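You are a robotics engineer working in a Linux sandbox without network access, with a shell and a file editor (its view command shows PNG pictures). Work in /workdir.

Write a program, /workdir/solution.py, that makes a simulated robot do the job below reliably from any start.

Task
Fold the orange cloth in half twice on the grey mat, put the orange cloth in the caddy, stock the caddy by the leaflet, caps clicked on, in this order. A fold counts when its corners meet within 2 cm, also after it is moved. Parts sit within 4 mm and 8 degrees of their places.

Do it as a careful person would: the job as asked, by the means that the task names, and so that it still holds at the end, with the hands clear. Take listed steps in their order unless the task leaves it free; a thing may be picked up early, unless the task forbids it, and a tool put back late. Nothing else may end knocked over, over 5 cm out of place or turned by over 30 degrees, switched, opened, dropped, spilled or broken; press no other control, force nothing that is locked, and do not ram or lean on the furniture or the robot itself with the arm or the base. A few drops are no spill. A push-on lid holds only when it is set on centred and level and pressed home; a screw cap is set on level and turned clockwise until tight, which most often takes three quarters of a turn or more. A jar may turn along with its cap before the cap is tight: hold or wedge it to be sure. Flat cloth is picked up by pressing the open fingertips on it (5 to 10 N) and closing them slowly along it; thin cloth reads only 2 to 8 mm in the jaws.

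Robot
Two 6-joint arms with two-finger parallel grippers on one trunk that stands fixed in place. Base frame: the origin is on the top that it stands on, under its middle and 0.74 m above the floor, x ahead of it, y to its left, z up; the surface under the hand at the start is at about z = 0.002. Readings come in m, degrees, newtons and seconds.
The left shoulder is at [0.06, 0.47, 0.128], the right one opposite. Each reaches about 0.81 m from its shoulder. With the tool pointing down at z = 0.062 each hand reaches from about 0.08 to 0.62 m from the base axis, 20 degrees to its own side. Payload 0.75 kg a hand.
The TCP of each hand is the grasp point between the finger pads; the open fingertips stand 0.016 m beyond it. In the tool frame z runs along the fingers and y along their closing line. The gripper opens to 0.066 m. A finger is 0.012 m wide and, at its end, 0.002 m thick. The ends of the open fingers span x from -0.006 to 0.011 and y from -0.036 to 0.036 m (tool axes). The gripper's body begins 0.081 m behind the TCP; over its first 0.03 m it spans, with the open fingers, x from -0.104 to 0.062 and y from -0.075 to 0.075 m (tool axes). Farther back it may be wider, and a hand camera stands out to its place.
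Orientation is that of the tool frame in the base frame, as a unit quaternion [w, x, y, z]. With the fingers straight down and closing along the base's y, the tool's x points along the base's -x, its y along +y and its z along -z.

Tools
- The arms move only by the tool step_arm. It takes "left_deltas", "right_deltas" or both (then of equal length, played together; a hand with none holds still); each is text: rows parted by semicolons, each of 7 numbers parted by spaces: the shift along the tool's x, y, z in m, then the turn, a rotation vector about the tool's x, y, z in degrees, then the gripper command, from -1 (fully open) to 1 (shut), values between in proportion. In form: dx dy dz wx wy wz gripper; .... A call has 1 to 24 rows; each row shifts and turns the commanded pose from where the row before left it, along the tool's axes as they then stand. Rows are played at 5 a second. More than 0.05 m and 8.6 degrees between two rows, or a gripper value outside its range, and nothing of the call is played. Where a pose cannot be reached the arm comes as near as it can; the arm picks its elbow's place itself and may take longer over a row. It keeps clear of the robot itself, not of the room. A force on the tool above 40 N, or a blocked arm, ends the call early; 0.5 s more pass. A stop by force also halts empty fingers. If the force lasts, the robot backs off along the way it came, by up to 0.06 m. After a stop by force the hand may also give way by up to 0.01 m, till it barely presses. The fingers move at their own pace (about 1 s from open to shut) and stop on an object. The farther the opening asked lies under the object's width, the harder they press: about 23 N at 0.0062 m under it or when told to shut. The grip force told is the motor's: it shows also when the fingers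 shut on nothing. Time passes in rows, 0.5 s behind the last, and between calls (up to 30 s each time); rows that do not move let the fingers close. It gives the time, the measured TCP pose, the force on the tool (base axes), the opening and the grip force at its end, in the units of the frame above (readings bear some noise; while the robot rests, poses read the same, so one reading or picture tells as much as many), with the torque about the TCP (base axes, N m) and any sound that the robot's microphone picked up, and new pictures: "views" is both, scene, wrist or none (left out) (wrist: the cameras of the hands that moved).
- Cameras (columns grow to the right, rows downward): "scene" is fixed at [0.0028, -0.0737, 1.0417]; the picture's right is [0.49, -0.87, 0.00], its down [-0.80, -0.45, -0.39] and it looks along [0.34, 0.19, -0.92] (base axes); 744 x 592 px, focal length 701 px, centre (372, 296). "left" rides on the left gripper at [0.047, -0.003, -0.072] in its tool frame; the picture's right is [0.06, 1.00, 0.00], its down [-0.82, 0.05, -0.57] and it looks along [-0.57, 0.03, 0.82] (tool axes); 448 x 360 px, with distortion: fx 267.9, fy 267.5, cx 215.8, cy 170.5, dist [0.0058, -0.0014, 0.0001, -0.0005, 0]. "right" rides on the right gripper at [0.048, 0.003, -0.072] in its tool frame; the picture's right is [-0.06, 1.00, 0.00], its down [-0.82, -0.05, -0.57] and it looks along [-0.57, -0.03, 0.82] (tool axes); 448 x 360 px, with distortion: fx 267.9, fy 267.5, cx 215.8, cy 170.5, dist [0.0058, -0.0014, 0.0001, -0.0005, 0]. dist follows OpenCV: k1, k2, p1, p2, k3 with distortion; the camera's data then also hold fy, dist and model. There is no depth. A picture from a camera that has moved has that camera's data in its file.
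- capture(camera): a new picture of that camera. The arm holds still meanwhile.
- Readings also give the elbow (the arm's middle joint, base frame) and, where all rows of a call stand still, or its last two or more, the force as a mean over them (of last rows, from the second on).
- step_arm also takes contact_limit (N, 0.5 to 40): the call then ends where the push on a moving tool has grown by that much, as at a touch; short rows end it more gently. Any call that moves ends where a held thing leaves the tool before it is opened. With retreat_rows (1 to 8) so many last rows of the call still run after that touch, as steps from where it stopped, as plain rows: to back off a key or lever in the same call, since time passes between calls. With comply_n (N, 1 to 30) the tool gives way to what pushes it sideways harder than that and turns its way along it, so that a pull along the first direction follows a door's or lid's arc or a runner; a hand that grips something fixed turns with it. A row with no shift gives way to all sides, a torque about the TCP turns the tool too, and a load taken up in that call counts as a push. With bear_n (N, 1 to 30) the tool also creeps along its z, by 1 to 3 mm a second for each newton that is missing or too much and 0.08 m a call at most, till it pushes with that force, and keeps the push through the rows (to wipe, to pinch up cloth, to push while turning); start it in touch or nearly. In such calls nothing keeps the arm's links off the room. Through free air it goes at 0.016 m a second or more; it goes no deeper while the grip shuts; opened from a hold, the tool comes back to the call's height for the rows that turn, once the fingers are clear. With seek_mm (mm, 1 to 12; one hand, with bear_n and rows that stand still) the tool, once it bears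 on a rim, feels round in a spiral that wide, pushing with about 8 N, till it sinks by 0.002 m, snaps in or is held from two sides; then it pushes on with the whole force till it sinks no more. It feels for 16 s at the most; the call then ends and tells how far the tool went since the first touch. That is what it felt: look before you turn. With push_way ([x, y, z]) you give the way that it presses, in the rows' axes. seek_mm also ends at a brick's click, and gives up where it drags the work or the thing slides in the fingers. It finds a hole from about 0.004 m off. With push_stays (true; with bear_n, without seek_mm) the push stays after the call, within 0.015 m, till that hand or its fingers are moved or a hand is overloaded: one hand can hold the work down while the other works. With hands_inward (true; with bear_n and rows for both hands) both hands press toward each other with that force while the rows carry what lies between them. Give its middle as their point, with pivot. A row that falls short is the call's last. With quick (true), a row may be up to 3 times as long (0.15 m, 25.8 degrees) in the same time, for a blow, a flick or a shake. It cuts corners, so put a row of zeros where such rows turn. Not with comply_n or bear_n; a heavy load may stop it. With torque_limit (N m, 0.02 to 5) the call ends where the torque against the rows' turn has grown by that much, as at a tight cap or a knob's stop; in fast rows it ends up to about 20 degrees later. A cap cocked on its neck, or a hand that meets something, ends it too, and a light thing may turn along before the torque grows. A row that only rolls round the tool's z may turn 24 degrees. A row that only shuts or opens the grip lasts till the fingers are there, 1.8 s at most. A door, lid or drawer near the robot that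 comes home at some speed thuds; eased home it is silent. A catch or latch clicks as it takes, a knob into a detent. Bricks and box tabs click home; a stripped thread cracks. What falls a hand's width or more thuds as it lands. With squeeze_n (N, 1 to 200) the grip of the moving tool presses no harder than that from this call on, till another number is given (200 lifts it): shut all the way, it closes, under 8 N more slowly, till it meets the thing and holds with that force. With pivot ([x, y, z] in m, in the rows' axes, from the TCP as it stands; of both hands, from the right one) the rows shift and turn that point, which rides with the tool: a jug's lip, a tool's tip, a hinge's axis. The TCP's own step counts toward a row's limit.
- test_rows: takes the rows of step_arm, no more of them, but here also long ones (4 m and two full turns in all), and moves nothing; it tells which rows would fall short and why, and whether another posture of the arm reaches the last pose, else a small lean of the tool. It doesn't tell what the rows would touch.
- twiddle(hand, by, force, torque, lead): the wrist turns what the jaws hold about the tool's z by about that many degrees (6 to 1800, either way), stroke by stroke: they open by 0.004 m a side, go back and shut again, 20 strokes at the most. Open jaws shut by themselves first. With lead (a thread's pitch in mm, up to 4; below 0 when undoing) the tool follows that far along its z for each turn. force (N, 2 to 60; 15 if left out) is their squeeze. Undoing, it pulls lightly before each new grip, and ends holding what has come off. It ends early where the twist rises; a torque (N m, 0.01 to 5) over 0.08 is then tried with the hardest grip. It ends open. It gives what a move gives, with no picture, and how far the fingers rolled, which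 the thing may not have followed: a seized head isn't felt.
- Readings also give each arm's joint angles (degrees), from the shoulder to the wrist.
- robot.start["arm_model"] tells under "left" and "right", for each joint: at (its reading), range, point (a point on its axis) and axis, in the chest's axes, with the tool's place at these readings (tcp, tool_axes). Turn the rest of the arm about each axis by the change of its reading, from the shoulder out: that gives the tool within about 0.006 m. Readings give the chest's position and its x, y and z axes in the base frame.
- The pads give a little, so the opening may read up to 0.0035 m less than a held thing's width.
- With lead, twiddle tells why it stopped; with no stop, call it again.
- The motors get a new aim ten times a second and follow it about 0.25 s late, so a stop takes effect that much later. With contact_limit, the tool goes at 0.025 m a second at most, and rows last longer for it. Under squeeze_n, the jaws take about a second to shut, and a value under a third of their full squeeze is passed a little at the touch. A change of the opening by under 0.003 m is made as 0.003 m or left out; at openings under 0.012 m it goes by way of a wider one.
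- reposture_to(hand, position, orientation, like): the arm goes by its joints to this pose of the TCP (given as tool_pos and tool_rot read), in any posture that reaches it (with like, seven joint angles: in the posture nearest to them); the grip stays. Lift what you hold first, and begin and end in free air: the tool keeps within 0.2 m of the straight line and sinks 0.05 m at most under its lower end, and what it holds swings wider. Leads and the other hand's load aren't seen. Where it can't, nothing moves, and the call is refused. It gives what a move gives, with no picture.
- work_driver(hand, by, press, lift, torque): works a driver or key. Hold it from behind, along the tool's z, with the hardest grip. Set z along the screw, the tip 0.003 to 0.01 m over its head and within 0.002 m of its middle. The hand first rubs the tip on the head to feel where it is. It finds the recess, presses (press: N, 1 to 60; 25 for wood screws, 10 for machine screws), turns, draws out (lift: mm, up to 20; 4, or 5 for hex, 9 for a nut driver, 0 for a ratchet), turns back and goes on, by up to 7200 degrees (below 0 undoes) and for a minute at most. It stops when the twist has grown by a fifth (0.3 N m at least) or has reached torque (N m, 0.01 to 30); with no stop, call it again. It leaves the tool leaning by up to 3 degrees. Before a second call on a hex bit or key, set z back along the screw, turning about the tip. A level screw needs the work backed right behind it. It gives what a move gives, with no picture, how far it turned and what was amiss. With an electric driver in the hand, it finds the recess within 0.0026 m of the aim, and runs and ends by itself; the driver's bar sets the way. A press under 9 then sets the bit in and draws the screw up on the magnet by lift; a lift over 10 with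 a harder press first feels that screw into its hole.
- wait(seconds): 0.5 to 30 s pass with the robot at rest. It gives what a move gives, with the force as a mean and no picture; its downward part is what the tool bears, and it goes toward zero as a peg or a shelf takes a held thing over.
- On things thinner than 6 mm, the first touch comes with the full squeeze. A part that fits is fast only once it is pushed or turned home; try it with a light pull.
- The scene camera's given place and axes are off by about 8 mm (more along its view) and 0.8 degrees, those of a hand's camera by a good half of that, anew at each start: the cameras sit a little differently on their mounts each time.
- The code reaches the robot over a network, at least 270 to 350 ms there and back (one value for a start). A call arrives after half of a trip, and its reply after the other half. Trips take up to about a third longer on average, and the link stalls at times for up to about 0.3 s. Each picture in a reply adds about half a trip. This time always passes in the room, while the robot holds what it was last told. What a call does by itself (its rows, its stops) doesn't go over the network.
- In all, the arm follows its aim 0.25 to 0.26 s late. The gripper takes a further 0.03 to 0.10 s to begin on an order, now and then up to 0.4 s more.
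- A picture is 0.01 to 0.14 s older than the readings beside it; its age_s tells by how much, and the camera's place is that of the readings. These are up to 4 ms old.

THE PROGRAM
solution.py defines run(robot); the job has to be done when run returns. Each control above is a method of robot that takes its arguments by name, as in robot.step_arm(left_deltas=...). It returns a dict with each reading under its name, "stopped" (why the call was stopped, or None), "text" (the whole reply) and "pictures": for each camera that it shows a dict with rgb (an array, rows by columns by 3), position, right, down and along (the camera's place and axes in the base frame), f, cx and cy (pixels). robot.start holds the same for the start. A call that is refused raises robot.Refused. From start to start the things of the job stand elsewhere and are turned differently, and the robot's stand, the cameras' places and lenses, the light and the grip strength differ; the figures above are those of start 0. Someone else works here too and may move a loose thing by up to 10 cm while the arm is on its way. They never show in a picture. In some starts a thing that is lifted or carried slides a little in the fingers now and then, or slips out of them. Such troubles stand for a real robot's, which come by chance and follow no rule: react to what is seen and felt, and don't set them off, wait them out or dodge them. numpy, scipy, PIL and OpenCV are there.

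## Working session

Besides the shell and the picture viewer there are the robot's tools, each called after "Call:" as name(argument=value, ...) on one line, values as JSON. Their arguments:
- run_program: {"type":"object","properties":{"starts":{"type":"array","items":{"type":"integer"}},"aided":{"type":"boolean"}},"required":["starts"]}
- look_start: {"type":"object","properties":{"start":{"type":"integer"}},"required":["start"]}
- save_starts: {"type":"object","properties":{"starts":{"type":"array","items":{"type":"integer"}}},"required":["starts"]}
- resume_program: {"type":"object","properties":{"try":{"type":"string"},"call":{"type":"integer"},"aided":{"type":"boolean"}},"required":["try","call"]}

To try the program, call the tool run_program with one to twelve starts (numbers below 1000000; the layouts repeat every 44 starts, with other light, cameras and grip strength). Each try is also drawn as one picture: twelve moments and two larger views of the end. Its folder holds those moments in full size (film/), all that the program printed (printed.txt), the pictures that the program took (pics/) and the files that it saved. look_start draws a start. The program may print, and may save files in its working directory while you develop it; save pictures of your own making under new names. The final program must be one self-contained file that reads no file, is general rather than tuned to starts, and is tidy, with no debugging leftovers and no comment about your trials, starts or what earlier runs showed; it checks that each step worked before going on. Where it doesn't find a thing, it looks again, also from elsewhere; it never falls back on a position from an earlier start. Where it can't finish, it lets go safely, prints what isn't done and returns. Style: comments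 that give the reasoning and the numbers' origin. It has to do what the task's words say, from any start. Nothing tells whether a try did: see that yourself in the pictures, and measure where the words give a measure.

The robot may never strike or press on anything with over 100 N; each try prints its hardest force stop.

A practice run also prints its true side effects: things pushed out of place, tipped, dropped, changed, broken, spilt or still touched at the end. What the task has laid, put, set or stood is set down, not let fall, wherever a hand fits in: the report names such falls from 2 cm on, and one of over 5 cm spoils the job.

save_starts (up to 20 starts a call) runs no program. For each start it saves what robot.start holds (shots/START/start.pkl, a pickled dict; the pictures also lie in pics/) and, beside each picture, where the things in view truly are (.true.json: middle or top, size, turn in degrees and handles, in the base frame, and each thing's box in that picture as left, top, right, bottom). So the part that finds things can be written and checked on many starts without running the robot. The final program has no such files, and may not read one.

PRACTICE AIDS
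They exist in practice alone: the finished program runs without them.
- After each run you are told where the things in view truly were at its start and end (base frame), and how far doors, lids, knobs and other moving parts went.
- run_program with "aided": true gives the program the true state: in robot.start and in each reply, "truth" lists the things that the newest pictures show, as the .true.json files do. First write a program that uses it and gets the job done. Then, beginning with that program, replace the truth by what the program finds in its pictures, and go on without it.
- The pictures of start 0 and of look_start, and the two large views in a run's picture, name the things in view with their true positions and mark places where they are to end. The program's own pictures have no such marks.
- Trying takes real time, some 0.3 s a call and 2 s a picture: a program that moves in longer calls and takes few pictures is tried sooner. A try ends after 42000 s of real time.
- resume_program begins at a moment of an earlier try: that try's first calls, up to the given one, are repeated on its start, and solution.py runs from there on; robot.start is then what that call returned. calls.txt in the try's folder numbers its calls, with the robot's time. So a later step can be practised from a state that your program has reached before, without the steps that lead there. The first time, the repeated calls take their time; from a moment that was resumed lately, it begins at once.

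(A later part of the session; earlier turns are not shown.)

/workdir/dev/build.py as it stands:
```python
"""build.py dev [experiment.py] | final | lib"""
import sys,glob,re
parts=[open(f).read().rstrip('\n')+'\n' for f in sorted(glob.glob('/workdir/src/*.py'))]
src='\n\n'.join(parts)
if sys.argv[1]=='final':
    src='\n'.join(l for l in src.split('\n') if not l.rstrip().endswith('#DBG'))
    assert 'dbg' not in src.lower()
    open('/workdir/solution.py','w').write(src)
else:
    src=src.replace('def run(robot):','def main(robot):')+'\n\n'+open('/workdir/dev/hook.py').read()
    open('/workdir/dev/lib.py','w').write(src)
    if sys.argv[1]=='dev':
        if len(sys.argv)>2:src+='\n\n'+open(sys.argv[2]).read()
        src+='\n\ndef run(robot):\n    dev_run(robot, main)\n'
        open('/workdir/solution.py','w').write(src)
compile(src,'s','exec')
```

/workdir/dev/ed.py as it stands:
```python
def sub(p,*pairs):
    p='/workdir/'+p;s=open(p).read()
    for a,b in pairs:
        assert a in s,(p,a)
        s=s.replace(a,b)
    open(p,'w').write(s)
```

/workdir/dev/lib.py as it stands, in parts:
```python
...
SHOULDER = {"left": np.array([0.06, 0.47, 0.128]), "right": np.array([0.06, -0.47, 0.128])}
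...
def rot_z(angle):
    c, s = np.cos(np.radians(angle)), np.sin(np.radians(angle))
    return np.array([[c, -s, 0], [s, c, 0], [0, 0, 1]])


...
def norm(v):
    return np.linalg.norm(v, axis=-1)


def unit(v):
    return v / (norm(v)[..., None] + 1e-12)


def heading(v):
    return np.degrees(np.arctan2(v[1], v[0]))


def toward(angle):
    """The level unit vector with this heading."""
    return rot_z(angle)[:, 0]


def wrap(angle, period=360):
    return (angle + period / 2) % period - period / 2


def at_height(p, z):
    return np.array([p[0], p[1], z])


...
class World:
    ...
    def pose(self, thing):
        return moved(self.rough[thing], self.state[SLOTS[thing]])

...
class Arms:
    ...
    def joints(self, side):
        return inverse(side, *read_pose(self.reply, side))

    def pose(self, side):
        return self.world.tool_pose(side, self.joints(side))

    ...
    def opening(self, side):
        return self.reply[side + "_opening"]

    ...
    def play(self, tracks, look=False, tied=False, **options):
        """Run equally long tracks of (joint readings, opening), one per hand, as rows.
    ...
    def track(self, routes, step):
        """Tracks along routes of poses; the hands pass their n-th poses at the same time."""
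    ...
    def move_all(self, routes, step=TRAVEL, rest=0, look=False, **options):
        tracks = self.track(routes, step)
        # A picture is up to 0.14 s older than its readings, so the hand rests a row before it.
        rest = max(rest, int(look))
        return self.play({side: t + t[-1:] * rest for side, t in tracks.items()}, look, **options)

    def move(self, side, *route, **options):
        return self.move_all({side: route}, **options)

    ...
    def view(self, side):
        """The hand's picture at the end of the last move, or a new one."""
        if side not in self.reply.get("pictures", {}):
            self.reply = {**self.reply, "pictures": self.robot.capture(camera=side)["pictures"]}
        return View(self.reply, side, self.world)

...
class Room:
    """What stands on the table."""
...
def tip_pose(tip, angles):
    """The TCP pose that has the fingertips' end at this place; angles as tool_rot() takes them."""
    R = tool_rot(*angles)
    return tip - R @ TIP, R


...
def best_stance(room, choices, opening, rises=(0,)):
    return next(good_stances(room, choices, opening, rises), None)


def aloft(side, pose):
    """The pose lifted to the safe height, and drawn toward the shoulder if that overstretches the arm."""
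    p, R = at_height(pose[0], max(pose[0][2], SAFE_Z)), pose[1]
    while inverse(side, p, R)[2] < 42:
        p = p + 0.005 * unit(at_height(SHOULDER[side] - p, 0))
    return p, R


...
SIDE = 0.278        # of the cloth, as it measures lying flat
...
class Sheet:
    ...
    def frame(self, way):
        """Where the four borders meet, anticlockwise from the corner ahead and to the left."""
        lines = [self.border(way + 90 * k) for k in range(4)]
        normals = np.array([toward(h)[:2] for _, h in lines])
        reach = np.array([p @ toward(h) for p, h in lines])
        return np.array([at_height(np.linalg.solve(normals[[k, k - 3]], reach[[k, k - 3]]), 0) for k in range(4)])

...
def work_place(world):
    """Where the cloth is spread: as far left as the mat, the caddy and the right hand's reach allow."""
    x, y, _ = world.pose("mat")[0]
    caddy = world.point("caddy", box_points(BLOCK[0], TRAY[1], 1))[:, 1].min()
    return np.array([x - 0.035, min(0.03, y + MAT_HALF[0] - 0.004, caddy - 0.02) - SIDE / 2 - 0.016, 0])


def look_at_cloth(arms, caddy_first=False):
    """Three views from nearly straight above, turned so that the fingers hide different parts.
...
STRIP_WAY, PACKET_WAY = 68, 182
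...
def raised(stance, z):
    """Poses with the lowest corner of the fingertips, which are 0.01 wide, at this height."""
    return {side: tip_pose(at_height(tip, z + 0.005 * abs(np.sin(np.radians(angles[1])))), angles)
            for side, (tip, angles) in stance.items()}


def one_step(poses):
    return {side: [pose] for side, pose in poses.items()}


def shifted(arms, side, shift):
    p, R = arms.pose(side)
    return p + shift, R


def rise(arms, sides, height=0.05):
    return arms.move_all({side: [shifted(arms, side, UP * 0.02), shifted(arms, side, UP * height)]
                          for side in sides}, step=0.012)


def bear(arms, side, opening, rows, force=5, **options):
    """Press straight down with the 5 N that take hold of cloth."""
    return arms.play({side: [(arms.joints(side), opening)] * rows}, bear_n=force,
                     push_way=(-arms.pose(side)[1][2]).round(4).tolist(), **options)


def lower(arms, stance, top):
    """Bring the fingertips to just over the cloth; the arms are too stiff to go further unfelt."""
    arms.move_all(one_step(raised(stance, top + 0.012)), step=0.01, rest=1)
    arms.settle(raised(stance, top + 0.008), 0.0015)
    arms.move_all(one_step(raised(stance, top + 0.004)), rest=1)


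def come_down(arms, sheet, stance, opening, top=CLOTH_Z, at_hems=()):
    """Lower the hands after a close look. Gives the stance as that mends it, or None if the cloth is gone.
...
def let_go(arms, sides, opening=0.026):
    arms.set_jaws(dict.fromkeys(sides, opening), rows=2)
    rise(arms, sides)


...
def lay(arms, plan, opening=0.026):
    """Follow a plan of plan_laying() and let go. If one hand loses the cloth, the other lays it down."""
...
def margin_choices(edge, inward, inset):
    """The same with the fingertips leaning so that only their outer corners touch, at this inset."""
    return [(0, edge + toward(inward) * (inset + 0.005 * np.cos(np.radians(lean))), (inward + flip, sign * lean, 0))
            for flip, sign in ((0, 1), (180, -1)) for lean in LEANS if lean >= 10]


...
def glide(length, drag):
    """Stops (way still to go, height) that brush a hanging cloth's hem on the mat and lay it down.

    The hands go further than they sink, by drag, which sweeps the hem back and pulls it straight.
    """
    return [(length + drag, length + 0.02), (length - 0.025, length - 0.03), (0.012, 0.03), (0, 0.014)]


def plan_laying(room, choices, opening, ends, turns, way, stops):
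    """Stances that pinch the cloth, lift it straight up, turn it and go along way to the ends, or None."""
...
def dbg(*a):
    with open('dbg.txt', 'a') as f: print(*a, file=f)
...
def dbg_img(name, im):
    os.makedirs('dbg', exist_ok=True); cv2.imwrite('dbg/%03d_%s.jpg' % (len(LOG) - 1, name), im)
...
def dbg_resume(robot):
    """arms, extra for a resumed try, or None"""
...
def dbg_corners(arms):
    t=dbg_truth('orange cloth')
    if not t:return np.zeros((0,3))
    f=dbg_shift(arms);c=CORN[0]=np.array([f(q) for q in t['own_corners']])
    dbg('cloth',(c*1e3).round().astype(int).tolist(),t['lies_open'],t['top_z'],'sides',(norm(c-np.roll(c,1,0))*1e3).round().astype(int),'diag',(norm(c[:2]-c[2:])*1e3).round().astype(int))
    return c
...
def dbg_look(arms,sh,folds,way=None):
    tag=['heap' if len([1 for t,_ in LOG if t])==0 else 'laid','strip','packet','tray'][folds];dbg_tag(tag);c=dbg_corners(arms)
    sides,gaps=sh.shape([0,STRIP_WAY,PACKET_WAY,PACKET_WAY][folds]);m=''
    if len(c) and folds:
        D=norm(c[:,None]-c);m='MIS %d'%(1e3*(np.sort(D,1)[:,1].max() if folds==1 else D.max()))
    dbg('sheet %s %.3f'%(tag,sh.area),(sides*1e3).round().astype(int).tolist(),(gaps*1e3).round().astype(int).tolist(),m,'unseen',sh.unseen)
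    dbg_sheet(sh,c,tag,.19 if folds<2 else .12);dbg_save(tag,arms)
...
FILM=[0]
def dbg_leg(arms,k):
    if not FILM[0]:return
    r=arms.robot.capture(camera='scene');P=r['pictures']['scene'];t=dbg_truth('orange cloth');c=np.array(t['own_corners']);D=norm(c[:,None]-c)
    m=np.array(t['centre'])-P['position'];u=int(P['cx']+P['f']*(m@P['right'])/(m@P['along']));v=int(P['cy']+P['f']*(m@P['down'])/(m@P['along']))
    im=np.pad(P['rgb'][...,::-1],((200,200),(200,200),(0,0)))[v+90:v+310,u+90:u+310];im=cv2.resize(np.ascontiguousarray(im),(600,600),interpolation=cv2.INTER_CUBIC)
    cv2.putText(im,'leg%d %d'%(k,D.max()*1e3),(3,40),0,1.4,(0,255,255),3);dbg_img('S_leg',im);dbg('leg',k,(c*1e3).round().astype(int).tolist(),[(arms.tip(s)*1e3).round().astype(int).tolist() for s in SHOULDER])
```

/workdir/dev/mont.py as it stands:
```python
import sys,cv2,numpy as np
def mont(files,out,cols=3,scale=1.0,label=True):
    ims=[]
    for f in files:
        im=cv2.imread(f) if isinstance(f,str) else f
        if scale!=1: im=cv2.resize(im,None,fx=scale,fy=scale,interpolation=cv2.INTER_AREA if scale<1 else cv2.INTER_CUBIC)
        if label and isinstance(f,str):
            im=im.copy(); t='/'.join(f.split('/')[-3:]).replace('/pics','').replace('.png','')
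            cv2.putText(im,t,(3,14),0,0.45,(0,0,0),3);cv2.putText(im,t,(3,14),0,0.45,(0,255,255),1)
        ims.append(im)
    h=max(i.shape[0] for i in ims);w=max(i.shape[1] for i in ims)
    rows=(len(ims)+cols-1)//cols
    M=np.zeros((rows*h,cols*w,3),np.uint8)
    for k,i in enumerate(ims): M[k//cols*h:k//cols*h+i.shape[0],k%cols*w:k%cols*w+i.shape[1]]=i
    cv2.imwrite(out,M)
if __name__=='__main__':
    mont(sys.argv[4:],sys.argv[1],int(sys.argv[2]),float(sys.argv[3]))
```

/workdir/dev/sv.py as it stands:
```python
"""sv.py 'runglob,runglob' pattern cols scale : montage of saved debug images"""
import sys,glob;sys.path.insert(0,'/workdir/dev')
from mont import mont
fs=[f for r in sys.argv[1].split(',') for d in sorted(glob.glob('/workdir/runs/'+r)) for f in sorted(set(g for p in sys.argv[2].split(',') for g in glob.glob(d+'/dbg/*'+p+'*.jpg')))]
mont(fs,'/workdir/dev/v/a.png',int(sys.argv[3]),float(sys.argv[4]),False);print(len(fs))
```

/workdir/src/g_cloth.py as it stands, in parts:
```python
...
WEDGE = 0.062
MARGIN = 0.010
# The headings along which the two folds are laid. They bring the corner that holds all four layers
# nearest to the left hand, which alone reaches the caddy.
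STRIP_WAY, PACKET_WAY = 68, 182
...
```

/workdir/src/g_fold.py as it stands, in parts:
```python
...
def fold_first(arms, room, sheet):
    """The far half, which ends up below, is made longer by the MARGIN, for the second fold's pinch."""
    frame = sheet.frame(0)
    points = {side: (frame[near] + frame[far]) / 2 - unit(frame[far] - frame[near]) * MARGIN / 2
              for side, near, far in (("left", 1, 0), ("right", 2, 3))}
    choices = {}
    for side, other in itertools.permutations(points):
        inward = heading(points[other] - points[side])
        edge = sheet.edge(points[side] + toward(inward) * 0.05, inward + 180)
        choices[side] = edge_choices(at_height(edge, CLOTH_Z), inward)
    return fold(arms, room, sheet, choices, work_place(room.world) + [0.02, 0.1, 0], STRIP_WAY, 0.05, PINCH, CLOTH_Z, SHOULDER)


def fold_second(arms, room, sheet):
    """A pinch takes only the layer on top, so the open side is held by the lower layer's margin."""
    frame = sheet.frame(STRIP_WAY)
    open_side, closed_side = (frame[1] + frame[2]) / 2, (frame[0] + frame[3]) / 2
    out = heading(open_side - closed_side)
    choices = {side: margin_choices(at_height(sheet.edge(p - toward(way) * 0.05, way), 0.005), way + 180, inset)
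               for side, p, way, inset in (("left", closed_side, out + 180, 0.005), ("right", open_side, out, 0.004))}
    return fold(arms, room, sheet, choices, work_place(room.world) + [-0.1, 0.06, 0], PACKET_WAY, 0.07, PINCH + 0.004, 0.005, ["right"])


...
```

View /workdir/dev/v/a.png

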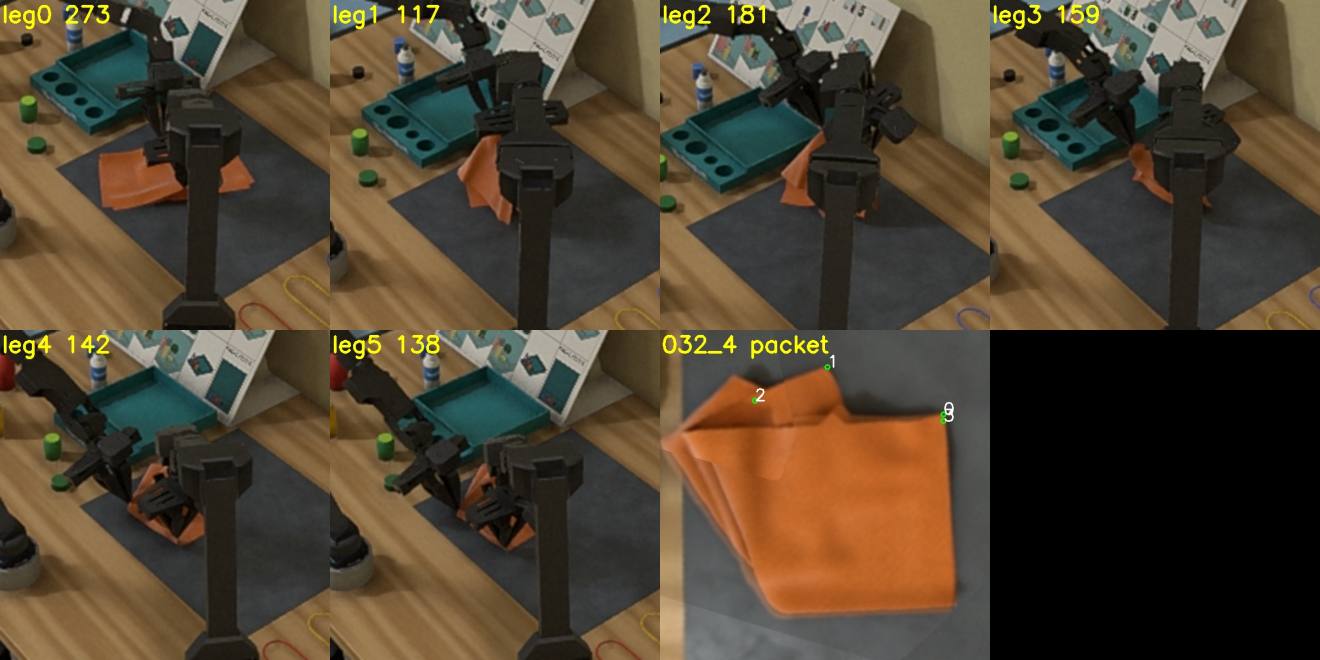

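```bash
cd /workdir; cat > dev/x19.py <<'E'
def main(robot):
    arms,e=dbg_resume(robot);room=Room(arms.world);S='right'
    for name,at,inset,lean,op,force,across in TESTS:
        sh=look_at_cloth(arms);q=sh.frame(STRIP_WAY);mid=(q[1]+q[2])/2;out=heading(mid-(q[0]+q[3])/2)
        edge=sh.edge(mid+toward(out+90)*at-toward(out)*.05,out)
        if across:ch=[(0,at_height(edge-toward(out)*(op/2-inset),.003),(out+f,0,0)) for f in(90,-90)]
        else:ch=[(0,at_height(edge-toward(out)*inset,.005),(out+180+f,s*lean,0)) for f,s in((0,1),(180,-1))]
        st=best_stance(room,{S:ch},op,(0,.05));st=come_down(arms,sh,st,op,.005,[S])
        bear(arms,S,op,5,force,squeeze_n=200);bear(arms,S,0,1,force,squeeze_n=20);o=arms.opening(S)
        tip,ang=st[S];arms.move(S,tip_pose(at_height(tip,.035),ang),step=.008,tied=True,look=True)
        dbg('TEST',name,o,arms.opening(S));im=cv2.resize(np.ascontiguousarray(arms.view(S).rgb[100:360,90:350,::-1]),(600,600));cv2.putText(im,name,(3,40),0,1.4,(0,255,255),3);dbg_img('S_t',im)
        arms.move(S,tip_pose(at_height(tip,.012),ang),step=.008,tied=True);let_go(arms,[S],op)
    sh=look_at_cloth(arms);dbg_look(arms,sh,1)
TESTS=[('flat10',0,.010,0,.036,5,0),('across',.09,.006,0,.036,5,1),('hard',-.085,.025,0,.05,15,0)]
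E
python3 dev/build.py dev dev/x19.py
```

```text
(no output)
```

Call:
resume_program(try="031_start4", call=95, aided=true)

```text
start 4: the program ran to its end; ended at 415 s after 40 calls; force stops 0; side effects: none; picture: runs/033_start4/film.png
truly, at the start (base frame, m): orange cloth middle [0.421, -0.167, 0.018], its own corners [[0.313, -0.2, 0.003], [0.39, -0.211, 0.003], [0.505, -0.234, 0.003], [0.436, -0.023, 0.004]], 40% lying open; grey mat top [0.375, -0.145, 0.002], turned -90.0 degrees; caddy top [0.446, 0.2, 0.004], turned -90.0 degrees; white spray bottle middle [0.431, 0.341, 0.048], turned -5.0 degrees; red air blower middle [0.281, 0.462, 0.059], turned -89.0 degrees; yellow swab tube middle [0.182, 0.332, 0.039], turned 141.0 degrees; green putty pot middle [0.23, 0.213, 0.022], turned 122.0 degrees; blue bottle cap middle [0.486, 0.443, 0.015], turned 138.0 degrees; black tube cap middle [0.367, 0.422, 0.009], turned -102.0 degrees; green pot lid middle [0.192, 0.132, 0.008], turned 8.0 degrees; teal cleaning caddy middle [0.415, 0.2, 0.017], turned -90.0 degrees; leaflet middle [0.644, 0.285, 0.133], turned -90.0 degrees
truly, at the end (base frame, m): orange cloth middle [0.33, -0.091, 0.006], its own corners [[0.408, -0.213, 0.003], [0.442, -0.187, 0.005], [0.185, -0.081, 0.003], [0.187, -0.111, 0.003]], 52% lying open; grey mat top [0.375, -0.145, 0.002], turned -90.0 degrees; caddy top [0.446, 0.2, 0.004], turned -90.0 degrees; white spray bottle middle [0.431, 0.341, 0.048], turned -5.0 degrees; red air blower middle [0.281, 0.462, 0.059], turned -89.0 degrees; yellow swab tube middle [0.182, 0.332, 0.039], turned 141.0 degrees; green putty pot middle [0.23, 0.213, 0.022], turned 122.0 degrees; blue bottle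 cap middle [0.486, 0.443, 0.015], turned 138.0 degrees; black tube cap middle [0.367, 0.422, 0.009], turned -102.0 degrees; green pot lid middle [0.192, 0.132, 0.008], turned 8.0 degrees; teal cleaning caddy middle [0.415, 0.2, 0.017], turned -90.0 degrees; leaflet middle [0.644, 0.285, 0.133], turned -90.0 degrees; yellow data lead middle [0.33, -0.453, 0.002]; red data lead middle [0.233, -0.453, 0.002]; blue data lead middle [0.427, -0.453, 0.002]
```

```bash
cd /workdir; grep -h "^TEST\|Error" runs/033*/dbg.txt | cut -c1-400; python3 dev/sv.py '033_start*' S_ 4 0.55
```

```text
TEST flat10 0.0024 0.002
TEST across 0.002 0.002
TEST hard 0.002 0.002
4
```

View /workdir/dev/v/a.png

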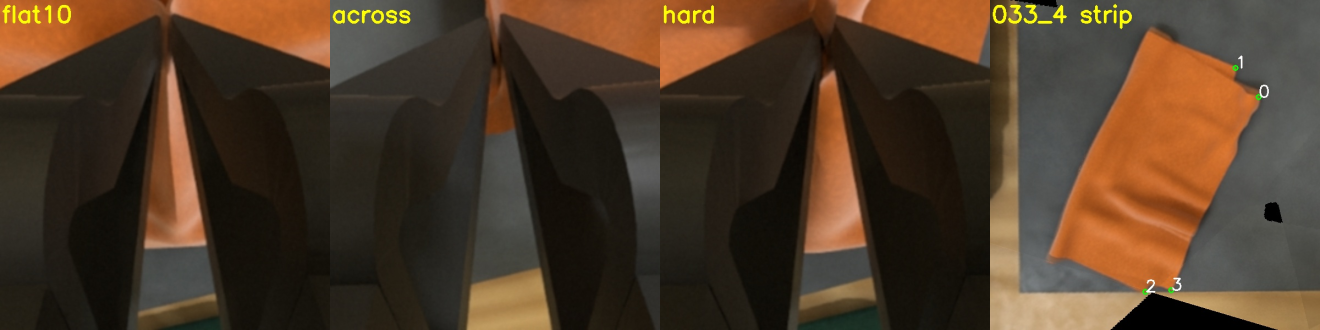

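```bash
cd /workdir; cat > dev/x18.py <<'E'
def second(arms,room,sheet):
    frame=sheet.frame(STRIP_WAY);o,c=(frame[1]+frame[2])/2,(frame[0]+frame[3])/2;out=heading(o-c)
    eo=at_height(sheet.edge(o-toward(out)*.05,out),.005);ec=at_height(sheet.edge(c+toward(out)*.05,out+180),.005)
    ch={'left':margin_choices(ec,out,.005),'right':[(0,eo-toward(out)*.009,(out+f,0,0)) for f in FLIPS]}
    line=ch['left'][0][1]-ch['right'][0][1];turn=wrap(PACKET_WAY+90-heading(line),180);mid=work_place(room.world)+[-.1,.06,0]
    ends={s:mid+g*rot_z(turn)@line/2 for s,g in zip(SHOULDER,(1,-1))}
    plan=plan_laying(room,ch,OP,ends,dict.fromkeys(SHOULDER,turn),PACKET_WAY,glide(SIDE/2,.07))
    tip,(yaw,_,_)=plan[0]['right'];sg=1 if abs(wrap(yaw-out))<90 else -1
    st={'right':(eo-toward(out)*(INSET-.005*np.cos(np.radians(LEAN))),(yaw,sg*LEAN,0))}
    st=come_down(arms,sheet,st,OP,.004,['right'])
    bear(arms,'right',OP,5,squeeze_n=200);bear(arms,'right',0,1,squeeze_n=20);dbg('pinch',arms.opening('right'))
    arms.move('right',tip_pose(at_height(st['right'][0],.014),st['right'][1]),tied=True)
    arms.move('right',tip_pose(at_height(st['right'][0],.014),(yaw,0,0)),tied=True,look=True);dbg('pinch',arms.opening('right'))
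    im=cv2.resize(np.ascontiguousarray(arms.view('right').rgb[0:240,100:340,::-1]),(600,600));dbg_img('S_t',im)
    L={'left':plan[0]['left']};arms.jaws['left']=OP;arms.move('left',aloft('left',raised(L,.05)['left']),raised(L,.05)['left']);lower(arms,L,.005)
    bear(arms,'left',OP,5,squeeze_n=200);bear(arms,'left',0,1,squeeze_n=20);dbg('pinch',arms.opening('left'))
    arms.move_all(one_step(raised(plan[0],.04)),step=.008,tied=True)
    lay(arms,plan)
def main(robot):
    arms,e=dbg_resume(robot);room=Room(arms.world);FILM[0]=1
    sh=look_at_cloth(arms);dbg_corners(arms);second(arms,room,sh);sh=look_at_cloth(arms);dbg_look(arms,sh,2)
OP=.04;LEAN=35;INSET=.0045;FLIPS=(0,)
E
python3 dev/build.py dev dev/x18.py; cat > dev/l.sh <<'E'
cd /workdir; d=$(ls -d runs/* | tail -1); grep -h "^leg [${1:-15}]\|^pinch\|^sheet\|^cloth\|Error\|^## [A-Z]" $d/dbg.txt | cut -c1-130; python3 dev/sv.py $(basename $d) S_ 8 0.35
E
```

```text
(no output)
```

Call:
resume_program(try="031_start4", call=95, aided=true)

```text
start 4: the program ran to its end; ended at 395 s after 32 calls; force stops 0; side effects: none; picture: runs/034_start4/film.png
truly, at the start (base frame, m): orange cloth middle [0.421, -0.167, 0.018], its own corners [[0.313, -0.2, 0.003], [0.39, -0.211, 0.003], [0.505, -0.234, 0.003], [0.436, -0.023, 0.004]], 40% lying open; grey mat top [0.375, -0.145, 0.002], turned -90.0 degrees; caddy top [0.446, 0.2, 0.004], turned -90.0 degrees; white spray bottle middle [0.431, 0.341, 0.048], turned -5.0 degrees; red air blower middle [0.281, 0.462, 0.059], turned -89.0 degrees; yellow swab tube middle [0.182, 0.332, 0.039], turned 141.0 degrees; green putty pot middle [0.23, 0.213, 0.022], turned 122.0 degrees; blue bottle cap middle [0.486, 0.443, 0.015], turned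 138.0 degrees; black tube cap middle [0.367, 0.422, 0.009], turned -102.0 degrees; green pot lid middle [0.192, 0.132, 0.008], turned 8.0 degrees; teal cleaning caddy middle [0.415, 0.2, 0.017], turned -90.0 degrees; leaflet middle [0.644, 0.285, 0.133], turned -90.0 degrees
truly, at the end (base frame, m): orange cloth middle [0.336, -0.113, 0.013], its own corners [[0.354, -0.164, 0.012], [0.442, -0.187, 0.006], [0.221, -0.114, 0.003], [0.359, -0.133, 0.021]], 28% lying open; grey mat top [0.375, -0.145, 0.002], turned -90.0 degrees; caddy top [0.446, 0.2, 0.004], turned -90.0 degrees; white spray bottle middle [0.431, 0.341, 0.048], turned -5.0 degrees; red air blower middle [0.281, 0.462, 0.059], turned -89.0 degrees; yellow swab tube middle [0.182, 0.332, 0.039], turned 141.0 degrees; green putty pot middle [0.23, 0.213, 0.022], turned 122.0 degrees; blue bottle cap middle [0.486, 0.443, 0.015], turned 138.0 degrees; black tube cap middle [0.367, 0.422, 0.009], turned -102.0 degrees; green pot lid middle [0.192, 0.132, 0.008], turned 8.0 degrees; teal cleaning caddy middle [0.415, 0.2, 0.017], turned -90.0 degrees; leaflet middle [0.644, 0.285, 0.133], turned -90.0 degrees; yellow data lead middle [0.33, -0.453, 0.002]; red data lead middle [0.233, -0.453, 0.002]; blue data lead middle [0.427, -0.453, 0.002]
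```

```bash
bash /workdir/dev/l.sh
```

```text
cloth [[458, -193, 5], [456, -185, 4], [198, -81, 3], [199, -90, 4]] 0.51 0.018 sides [279   8 278   9] diag [283 274]
pinch 0.002
pinch 0.002
pinch 0.0
leg 1 [[282, -171, 47], [442, -187, 5], [185, -81, 3], [310, -166, 44]] [[378, -18, 144], [327, -136, 149]]
leg 5 [[354, -164, 13], [442, -187, 6], [220, -117, 3], [357, -133, 20]] [[252, 1, 7], [257, -131, 8]]
cloth [[367, -162, 12], [456, -185, 6], [234, -113, 3], [372, -131, 21]] 0.28 0.042 sides [ 33  91 233 140] diag [142 100]
sheet packet 0.291 [196, 130, 173, 148] [2, 67, 2, 38] MIS 232 unseen 0
7
```

View /workdir/dev/v/a.png

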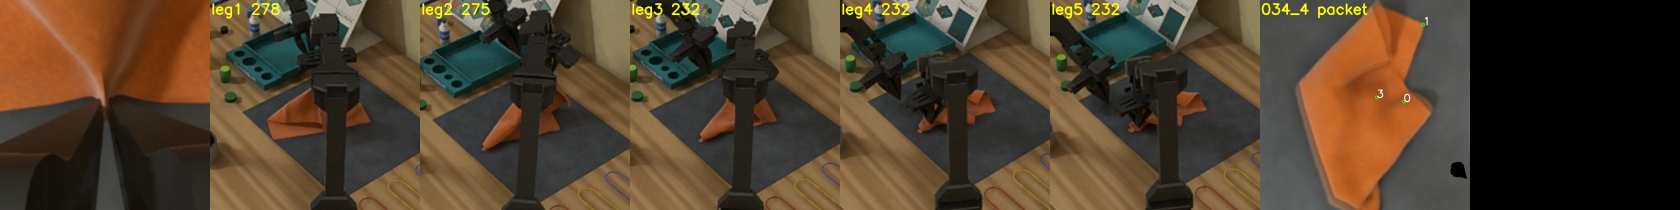

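```bash
cd /workdir; cat > dev/g3.py <<'E'
import sys,glob,re,ast;sys.path.insert(0,'/workdir/dev')
from lib import *
for f in sorted(g for a in sys.argv[1:] for g in glob.glob(f'/workdir/runs/{a}*/dbg.txt')):
    C=[];plan=None;sh=[]
    for l in open(f):
        if l.startswith('cloth [['):C.append(np.array(ast.literal_eval(l[6:l.index(']]')+2]),float))
        if l.startswith('plan'):plan=ast.literal_eval(l[5:])
        if l.startswith('shift'):sh.append(l[6:l.index(']')+1])
        if l.startswith('sheet strip') and len(C)>1:
            a,b=C[-2:];far=np.argsort(-a[:,0]);L=[i for i in far[:2]];N=[i for i in far[2:]]
            L.sort(key=lambda i:-a[i,1]);N.sort(key=lambda i:-a[i,1])
            e=(b[L[0]]+b[N[0]]-b[L[1]]-b[N[1]]);out=toward(heading(e)+90)
            p=[np.array(plan[0][s][:2]) for s in 'lr']
            off=[(norm(a[i,:2]-q)-norm(a[j,:2]-q)) for i,j,q in zip(L,N,p)]
            print(f.split('/')[3],'far longer at pinch',np.round(off),'result',[int((b[i]-b[j])@out) for i,j in zip(L,N)],'along',[int((b[i]-b[j])@unit(e)) for i,j in zip(L,N)],'z far',b[L,2],'near',b[N,2],[plan[-1][s][2:] for s in 'lr'],sh[-2:])
E
python3 dev/g3.py 027 031
```

```text
027_start1 far longer at pinch [ 8. 11.] result [-9, -6] along [-2, -4] z far [3. 3.] near [ 6. 10.] [[-106, 20, 15], [62, 0, 0]] ['[ 0.  -0.1]', '[-0.   1.2]']
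027_start13 far longer at pinch [8. 9.] result [-12, -6] along [0, -1] z far [3. 4.] near [4. 4.] [[62, -5, -30], [62, 0, 0]] ['[0.1 2.4]', '[0.2 1.7]']
027_start4 far longer at pinch [6. 6.] result [3, -7] along [-8, -12] z far [5. 3.] near [8. 7.] [[62, -10, -30], [62, 0, 0]] ['[0.1 2.6]', '[0.1 1.6]']
031_start1 far longer at pinch [ 9. 12.] result [-6, 0] along [0, -1] z far [3. 3.] near [ 7. 18.] [[-22, 0, 0], [158, 0, -15]] ['[0.1 0.2]', '[-0.1  0.9]']
031_start1 far longer at pinch [4. 8.] result [-19, -7] along [-17, 0] z far [7. 7.] near [ 3. 10.] [[-22, 0, 0], [158, 0, -15]] ['[0.1 0.4]', '[-0.8  2. ]']
031_start13 far longer at pinch [4. 9.] result [5, -10] along [-16, -13] z far [3. 3.] near [12.  3.] [[-22, 0, 0], [158, 0, -15]] ['[-0.1 -0.7]', '[0.  1.5]']
031_start13 far longer at pinch [ 7. 16.] result [-10, -14] along [-5, -11] z far [10.  3.] near [13. 11.] [[-22, 0, 0], [158, 0, -15]] ['[-0.  -0.9]', '[0.5 2.1]']
031_start14 far longer at pinch [10. 13.] result [-1, -18] along [-1, -8] z far [3. 4.] near [11.  3.] [[-22, 5, 0], [158, 0, 0]] ['[-0.1  1. ]', '[0.1 1.6]']
031_start14 far longer at pinch [1. 8.] result [-14, -6] along [-6, 1] z far [7. 4.] near [ 3. 10.] [[-22, 5, 0], [158, 0, 0]] ['[-0.2 -0. ]', '[0.1 1.5]']
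031_start2 far longer at pinch [ 6. 10.] result [-7, -10] along [0, -3] z far [8. 6.] near [9. 3.] [[-22, 0, 0], [158, 0, -15]] ['[-0.1 -0.1]', '[0.1 0.7]']
031_start2 far longer at pinch [10.  2.] result [-5, -19] along [0, 10] z far [ 4. 15.] near [ 4. 14.] [[-22, 0, 0], [158, 0, -15]] ['[0.  0.1]', '[-0.   1.6]']
031_start4 far longer at pinch [7. 7.] result [-7, -6] along [4, 4] z far [3. 4.] near [4. 5.] [[-22, 0, 0], [158, 0, -15]] ['[-0.   0.1]', '[-0.1  1.7]']
031_start4 far longer at pinch [9. 5.] result [-6, -11] along [4, 4] z far [ 6. 11.] near [7. 7.] [[-22, 0, 0], [158, 0, -15]] ['[-0.1 -0.3]', '[-0.1  1.9]']
031_start6 far longer at pinch [7. 9.] result [-7, -5] along [7, 4] z far [3. 3.] near [12.  5.] [[-22, 0, 0], [158, 0, -15]] ['[ 0.3 -1.1]', '[-0.5  1.7]']
```

```bash
cd /workdir; python3 - <<'E'
import sys;sys.path.insert(0,'dev')
from ed import sub
sub('src/g_cloth.py',("MARGIN = 0.010\n","""MARGIN = 0.010
ROLL = 0.015        # the half that is laid below goes the outer way round the bend, and comes out so much shorter
"""))
sub('src/g_fold.py',("unit(frame[far] - frame[near]) * MARGIN / 2","unit(frame[far] - frame[near]) * (MARGIN + ROLL) / 2"),
("""    open_side, closed_side = (frame[1] + frame[2]) / 2, (frame[0] + frame[3]) / 2
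""","""    frame += unit(frame[3] - frame[0]) * ROLL / 2
    open_side, closed_side = (frame[1] + frame[2]) / 2, (frame[0] + frame[3]) / 2
"""))
E
cat > dev/x20.py <<'E'
def main(robot):
    arms,e=dbg_resume(robot);room=Room(arms.world)
    sh=look_at_cloth(arms);dbg_corners(arms);fold_first(arms,room,sh);sh=look_at_cloth(arms);dbg_look(arms,sh,1);FILM[0]=1
    fold_second(arms,room,sh);sh=look_at_cloth(arms);dbg_look(arms,sh,2)
E
python3 dev/build.py dev dev/x20.py; for s in 1 2 4 6 13 14; do echo -n "$s: "; grep -h "^saved" runs/031_start$s/dbg.txt | grep -B1 strip | grep laid | cut -d' ' -f3 | tr '\n' ' '; done
```

```text
1: 90 262 2: 102 288 4: 74 203 6: 116 13: 106 229 14: 91 245 
```

Call:
resume_program(try="031_start4", call=74, aided=true)

```text
start 4: the program ran to its end; ended at 392 s after 50 calls; force stops 0; side effects: none; picture: runs/035_start4/film.png
truly, at the start (base frame, m): orange cloth middle [0.421, -0.167, 0.018], its own corners [[0.313, -0.2, 0.003], [0.39, -0.211, 0.003], [0.505, -0.234, 0.003], [0.436, -0.023, 0.004]], 40% lying open; grey mat top [0.375, -0.145, 0.002], turned -90.0 degrees; caddy top [0.446, 0.2, 0.004], turned -90.0 degrees; white spray bottle middle [0.431, 0.341, 0.048], turned -5.0 degrees; red air blower middle [0.281, 0.462, 0.059], turned -89.0 degrees; yellow swab tube middle [0.182, 0.332, 0.039], turned 141.0 degrees; green putty pot middle [0.23, 0.213, 0.022], turned 122.0 degrees; blue bottle cap middle [0.486, 0.443, 0.015], turned 138.0 degrees; black tube cap middle [0.367, 0.422, 0.009], turned -102.0 degrees; green pot lid middle [0.192, 0.132, 0.008], turned 8.0 degrees; teal cleaning caddy middle [0.415, 0.2, 0.017], turned -90.0 degrees; leaflet middle [0.644, 0.285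, 0.133], turned -90.0 degrees
truly, at the end (base frame, m): orange cloth middle [0.303, -0.061, 0.007], its own corners [[0.364, -0.102, 0.009], [0.356, -0.141, 0.007], [0.379, -0.141, 0.003], [0.377, -0.109, 0.003]], 28% lying open; grey mat top [0.375, -0.145, 0.002], turned -90.0 degrees; caddy top [0.446, 0.2, 0.004], turned -90.0 degrees; white spray bottle middle [0.431, 0.341, 0.048], turned -5.0 degrees; red air blower middle [0.281, 0.462, 0.059], turned -89.0 degrees; yellow swab tube middle [0.182, 0.332, 0.039], turned 141.0 degrees; green putty pot middle [0.23, 0.213, 0.022], turned 122.0 degrees; blue bottle cap middle [0.486, 0.443, 0.015], turned 138.0 degrees; black tube cap middle [0.367, 0.422, 0.009], turned -102.0 degrees; green pot lid middle [0.192, 0.132, 0.008], turned 8.0 degrees; teal cleaning caddy middle [0.415, 0.2, 0.017], turned -90.0 degrees; leaflet middle [0.644, 0.285, 0.133], turned -90.0 degrees; yellow data lead middle [0.33, -0.453, 0.002]; red data lead middle [0.233, -0.453, 0.002]; blue data lead middle [0.427, -0.453, 0.002]
```

```bash
bash /workdir/dev/l.sh 0125; cd /workdir; python3 dev/g3.py 035
```

```text
cloth [[179, -279, 1], [453, -257, 3], [434, 21, 5], [157, -5, 1]] 1.0 0.007 sides [275 275 279 278] diag [394 389]
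pinch left 0.0024
pinch right 0.002
cloth [[464, -180, 6], [453, -196, 6], [194, -95, 4], [206, -75, 5]] 0.54 0.013 sides [278  19 278  22] diag [283 275]
sheet strip 0.562 [153, 286, 149, 283] [1, 7, 5, 2] MIS 22 unseen 44
pinch left 0.0031
pinch right 0.0024
leg 0 [[421, -173, 5], [415, -195, 6], [195, -104, 4], [211, -84, 5]] [[383, -20, 40], [332, -147, 34]]
leg 1 [[341, -125, 32], [329, -161, 40], [316, -160, 13], [314, -127, 18]] [[384, -21, 153], [333, -145, 153]]
leg 2 [[468, -100, 34], [472, -137, 41], [446, -142, 12], [438, -108, 15]] [[459, 9, 155], [462, -126, 153]]
leg 5 [[364, -102, 9], [356, -141, 7], [379, -141, 3], [377, -109, 3]] [[255, 2, 15], [255, -131, 11]]
cloth [[377, -100, 9], [369, -139, 7], [392, -139, 3], [390, -107, 3]] 0.28 0.026 sides [16 40 23 32] diag [42 38]
sheet packet 0.303 [149, 161, 150, 150] [1, 4, 6, 4] MIS 42 unseen 0
8
035_start4 far longer at pinch [21. 20.] result [23, 18] along [3, 4] z far [4. 6.] near [5. 6.] [[-22, 0, 0], [158, 0, -15]] ['[-0.  -0.1]', '[-0.1  1.6]']
```

View /workdir/dev/v/a.png

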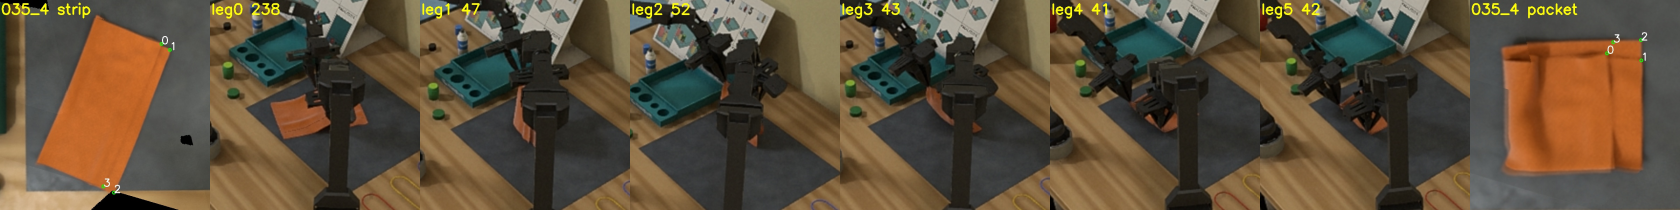

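```bash
cd /workdir; cat > dev/x19.py <<'E'
def snap(arms,name):
    im=cv2.resize(np.ascontiguousarray(arms.view('right').rgb[60:300,100:340,::-1]),(600,600),interpolation=cv2.INTER_CUBIC);cv2.putText(im,name,(3,40),0,1.4,(0,255,255),3);dbg_img('S_t',im)
def main(robot):
    arms,e=dbg_resume(robot);room=Room(arms.world);S='right';FILM[0]=1
    sh=look_at_cloth(arms);dbg_corners(arms);q=sh.frame(STRIP_WAY);mid=(q[1]+q[2])/2;out=heading(mid-(q[0]+q[3])/2)
    edge=sh.edge(mid-toward(out)*.05,out)
    if MODE=='Y':
        op=.056;ch=[(0,at_height(edge-toward(out)*(op/2-.004),.003),(out+f*90,0,f*7)) for f in(1,-1)]
        st=best_stance(room,{S:ch},op,(0,.05));st=come_down(arms,sh,st,op,.005,[S])
        bear(arms,S,op,5,4,squeeze_n=200);snap(arms,'down')
        for o in(.04,.026):bear(arms,S,o,1,4);snap(arms,'%.3f'%o)
        bear(arms,S,0,1,4,squeeze_n=20)
    if MODE=='N':
        op=.04;L=25;ch=[(0,at_height(edge-toward(out)*(.012-.0045),.003),(out+180+f,-s*L,0)) for f,s in((0,1),(180,-1))]
        st=best_stance(room,{S:ch},op,(0,.05));st=come_down(arms,sh,st,op,.005,[S]);tip,ang=st[S]
        tr=arms.track({S:[shifted(arms,S,-toward(out)*.024)]},.005)[S]
        arms.play({S:[(arms.joints(S),op)]*4+tr+tr[-1:]},bear_n=4,push_way=(-arms.pose(S)[1][2]).round(4).tolist());dbg('pinch moved',arms.tip(S)-tip);snap(arms,'pushed')
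        rise(arms,[S],.025);st={S:(edge-toward(out)*(.013-.0045),ang)};lower(arms,st,.004);snap(arms,'back')
        bear(arms,S,op,5,squeeze_n=200);bear(arms,S,0,1,squeeze_n=20)
    dbg('pinch',arms.opening(S));snap(arms,'shut');tip,ang=st[S]
    for k,z in enumerate((.04,.12)):arms.move(S,tip_pose(at_height(tip,z),ang),step=.01,tied=True,rest=1);dbg_leg(arms,k)
    dbg('pinch',arms.opening(S))
MODE='Y'
E
python3 dev/build.py dev dev/x19.py
```

```text
(no output)
```

Call:
resume_program(try="031_start4", call=95, aided=true)

```text
start 4: the program ran to its end; ended at 343 s after 18 calls; force stops 0; side effects: screen cloth is still touched; picture: runs/036_start4/film.png
truly, at the start (base frame, m): orange cloth middle [0.421, -0.167, 0.018], its own corners [[0.313, -0.2, 0.003], [0.39, -0.211, 0.003], [0.505, -0.234, 0.003], [0.436, -0.023, 0.004]], 40% lying open; grey mat top [0.375, -0.145, 0.002], turned -90.0 degrees; caddy top [0.446, 0.2, 0.004], turned -90.0 degrees; white spray bottle middle [0.431, 0.341, 0.048], turned -5.0 degrees; red air blower middle [0.281, 0.462, 0.059], turned -89.0 degrees; yellow swab tube middle [0.182, 0.332, 0.039], turned 141.0 degrees; green putty pot middle [0.23, 0.213, 0.022], turned 122.0 degrees; blue bottle cap middle [0.486, 0.443, 0.015], turned 138.0 degrees; black tube cap middle [0.367, 0.422, 0.009], turned -102.0 degrees; green pot lid middle [0.192, 0.132, 0.008], turned 8.0 degrees; teal cleaning caddy middle [0.415, 0.2, 0.017], turned -90.0 degrees; leaflet middle [0.644, 0.285, 0.133], turned -90.0 degrees
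truly, at the end (base frame, m): orange cloth middle [0.324, -0.118, 0.053], its own corners [[0.319, -0.166, 0.019], [0.329, -0.161, 0.014], [0.297, -0.146, 0.015], [0.292, -0.148, 0.024]], 17% lying open; caddy top [0.446, 0.2, 0.004], turned -90.0 degrees; white spray bottle middle [0.431, 0.341, 0.048], turned -5.0 degrees; red air blower middle [0.281, 0.462, 0.059], turned -89.0 degrees; yellow swab tube middle [0.182, 0.332, 0.039], turned 141.0 degrees; green putty pot middle [0.23, 0.213, 0.022], turned 122.0 degrees; blue bottle cap middle [0.486, 0.443, 0.015], turned 138.0 degrees; black tube cap middle [0.367, 0.422, 0.009], turned -102.0 degrees; green pot lid middle [0.192, 0.132, 0.008], turned 8.0 degrees; teal cleaning caddy middle [0.415, 0.2, 0.017], turned -90.0 degrees; yellow data lead middle [0.33, -0.453, 0.002]; red data lead middle [0.233, -0.453, 0.002]; blue data lead middle [0.427, -0.453, 0.002]; leaflet middle [0.644, 0.285, 0.133], turned -90.0 degrees; yellow data plug middle [0.306, -0.545, 0.004], turned 90.0 degrees; yellow data plug middle [0.354, -0.545, 0.004], turned 90.0 degrees
```

```bash
cd /workdir; bash dev/l.sh 01; sed -i "s/^MODE=.*/MODE='N'/" dev/x19.py; python3 dev/build.py dev dev/x19.py
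```

```text
cloth [[458, -193, 5], [456, -185, 4], [198, -81, 3], [199, -90, 4]] 0.51 0.018 sides [279   8 278   9] diag [283 274]
pinch 0.0031
leg 0 [[425, -203, 3], [430, -190, 4], [192, -95, 3], [195, -108, 3]] [[299, 361, 257], [333, -124, 36]]
leg 1 [[320, -173, 20], [330, -167, 15], [292, -150, 16], [288, -151, 24]] [[299, 361, 257], [333, -125, 115]]
pinch 0.0031
6
```

Call:
resume_program(try="031_start4", call=95, aided=true)

```text
start 4: the program ran to its end; ended at 352 s after 22 calls; force stops 0; side effects: none; picture: runs/037_start4/film.png
truly, at the start (base frame, m): orange cloth middle [0.421, -0.167, 0.018], its own corners [[0.313, -0.2, 0.003], [0.39, -0.211, 0.003], [0.505, -0.234, 0.003], [0.436, -0.023, 0.004]], 40% lying open; grey mat top [0.375, -0.145, 0.002], turned -90.0 degrees; caddy top [0.446, 0.2, 0.004], turned -90.0 degrees; white spray bottle middle [0.431, 0.341, 0.048], turned -5.0 degrees; red air blower middle [0.281, 0.462, 0.059], turned -89.0 degrees; yellow swab tube middle [0.182, 0.332, 0.039], turned 141.0 degrees; green putty pot middle [0.23, 0.213, 0.022], turned 122.0 degrees; blue bottle cap middle [0.486, 0.443, 0.015], turned 138.0 degrees; black tube cap middle [0.367, 0.422, 0.009], turned -102.0 degrees; green pot lid middle [0.192, 0.132, 0.008], turned 8.0 degrees; teal cleaning caddy middle [0.415, 0.2, 0.017], turned -90.0 degrees; leaflet middle [0.644, 0.285, 0.133], turned -90.0 degrees
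truly, at the end (base frame, m): orange cloth middle [0.34, -0.078, 0.005], its own corners [[0.428, -0.192, 0.005], [0.441, -0.187, 0.005], [0.185, -0.081, 0.003], [0.2, -0.098, 0.004]], 50% lying open; grey mat top [0.375, -0.145, 0.002], turned -90.0 degrees; caddy top [0.446, 0.2, 0.004], turned -90.0 degrees; white spray bottle middle [0.431, 0.341, 0.048], turned -5.0 degrees; red air blower middle [0.281, 0.462, 0.059], turned -89.0 degrees; yellow swab tube middle [0.182, 0.332, 0.039], turned 141.0 degrees; green putty pot middle [0.23, 0.213, 0.022], turned 122.0 degrees; blue bottle cap middle [0.486, 0.443, 0.015], turned 138.0 degrees; black tube cap middle [0.367, 0.422, 0.009], turned -102.0 degrees; green pot lid middle [0.192, 0.132, 0.008], turned 8.0 degrees; teal cleaning caddy middle [0.415, 0.2, 0.017], turned -90.0 degrees; yellow data lead middle [0.33, -0.453, 0.002]; red data lead middle [0.233, -0.453, 0.002]; blue data lead middle [0.427, -0.453, 0.002]; leaflet middle [0.644, 0.285, 0.133], turned -90.0 degrees; yellow data plug middle [0.306, -0.545, 0.004], turned 90.0 degrees
```

```bash
cd /workdir; bash dev/l.sh 01; python3 dev/sv.py '036*,037*' S_ 6 0.45
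```

```text
cloth [[458, -193, 5], [456, -185, 4], [198, -81, 3], [199, -90, 4]] 0.51 0.018 sides [279   8 278   9] diag [283 274]
pinch moved [0.0113 0.0198 0.0035]
pinch 0.0
leg 0 [[428, -192, 5], [441, -187, 5], [185, -81, 3], [200, -98, 4]] [[299, 361, 258], [327, -138, 35]]
leg 1 [[428, -192, 5], [441, -187, 5], [185, -81, 3], [200, -98, 4]] [[299, 361, 258], [328, -138, 115]]
pinch 0.0
5
11
```

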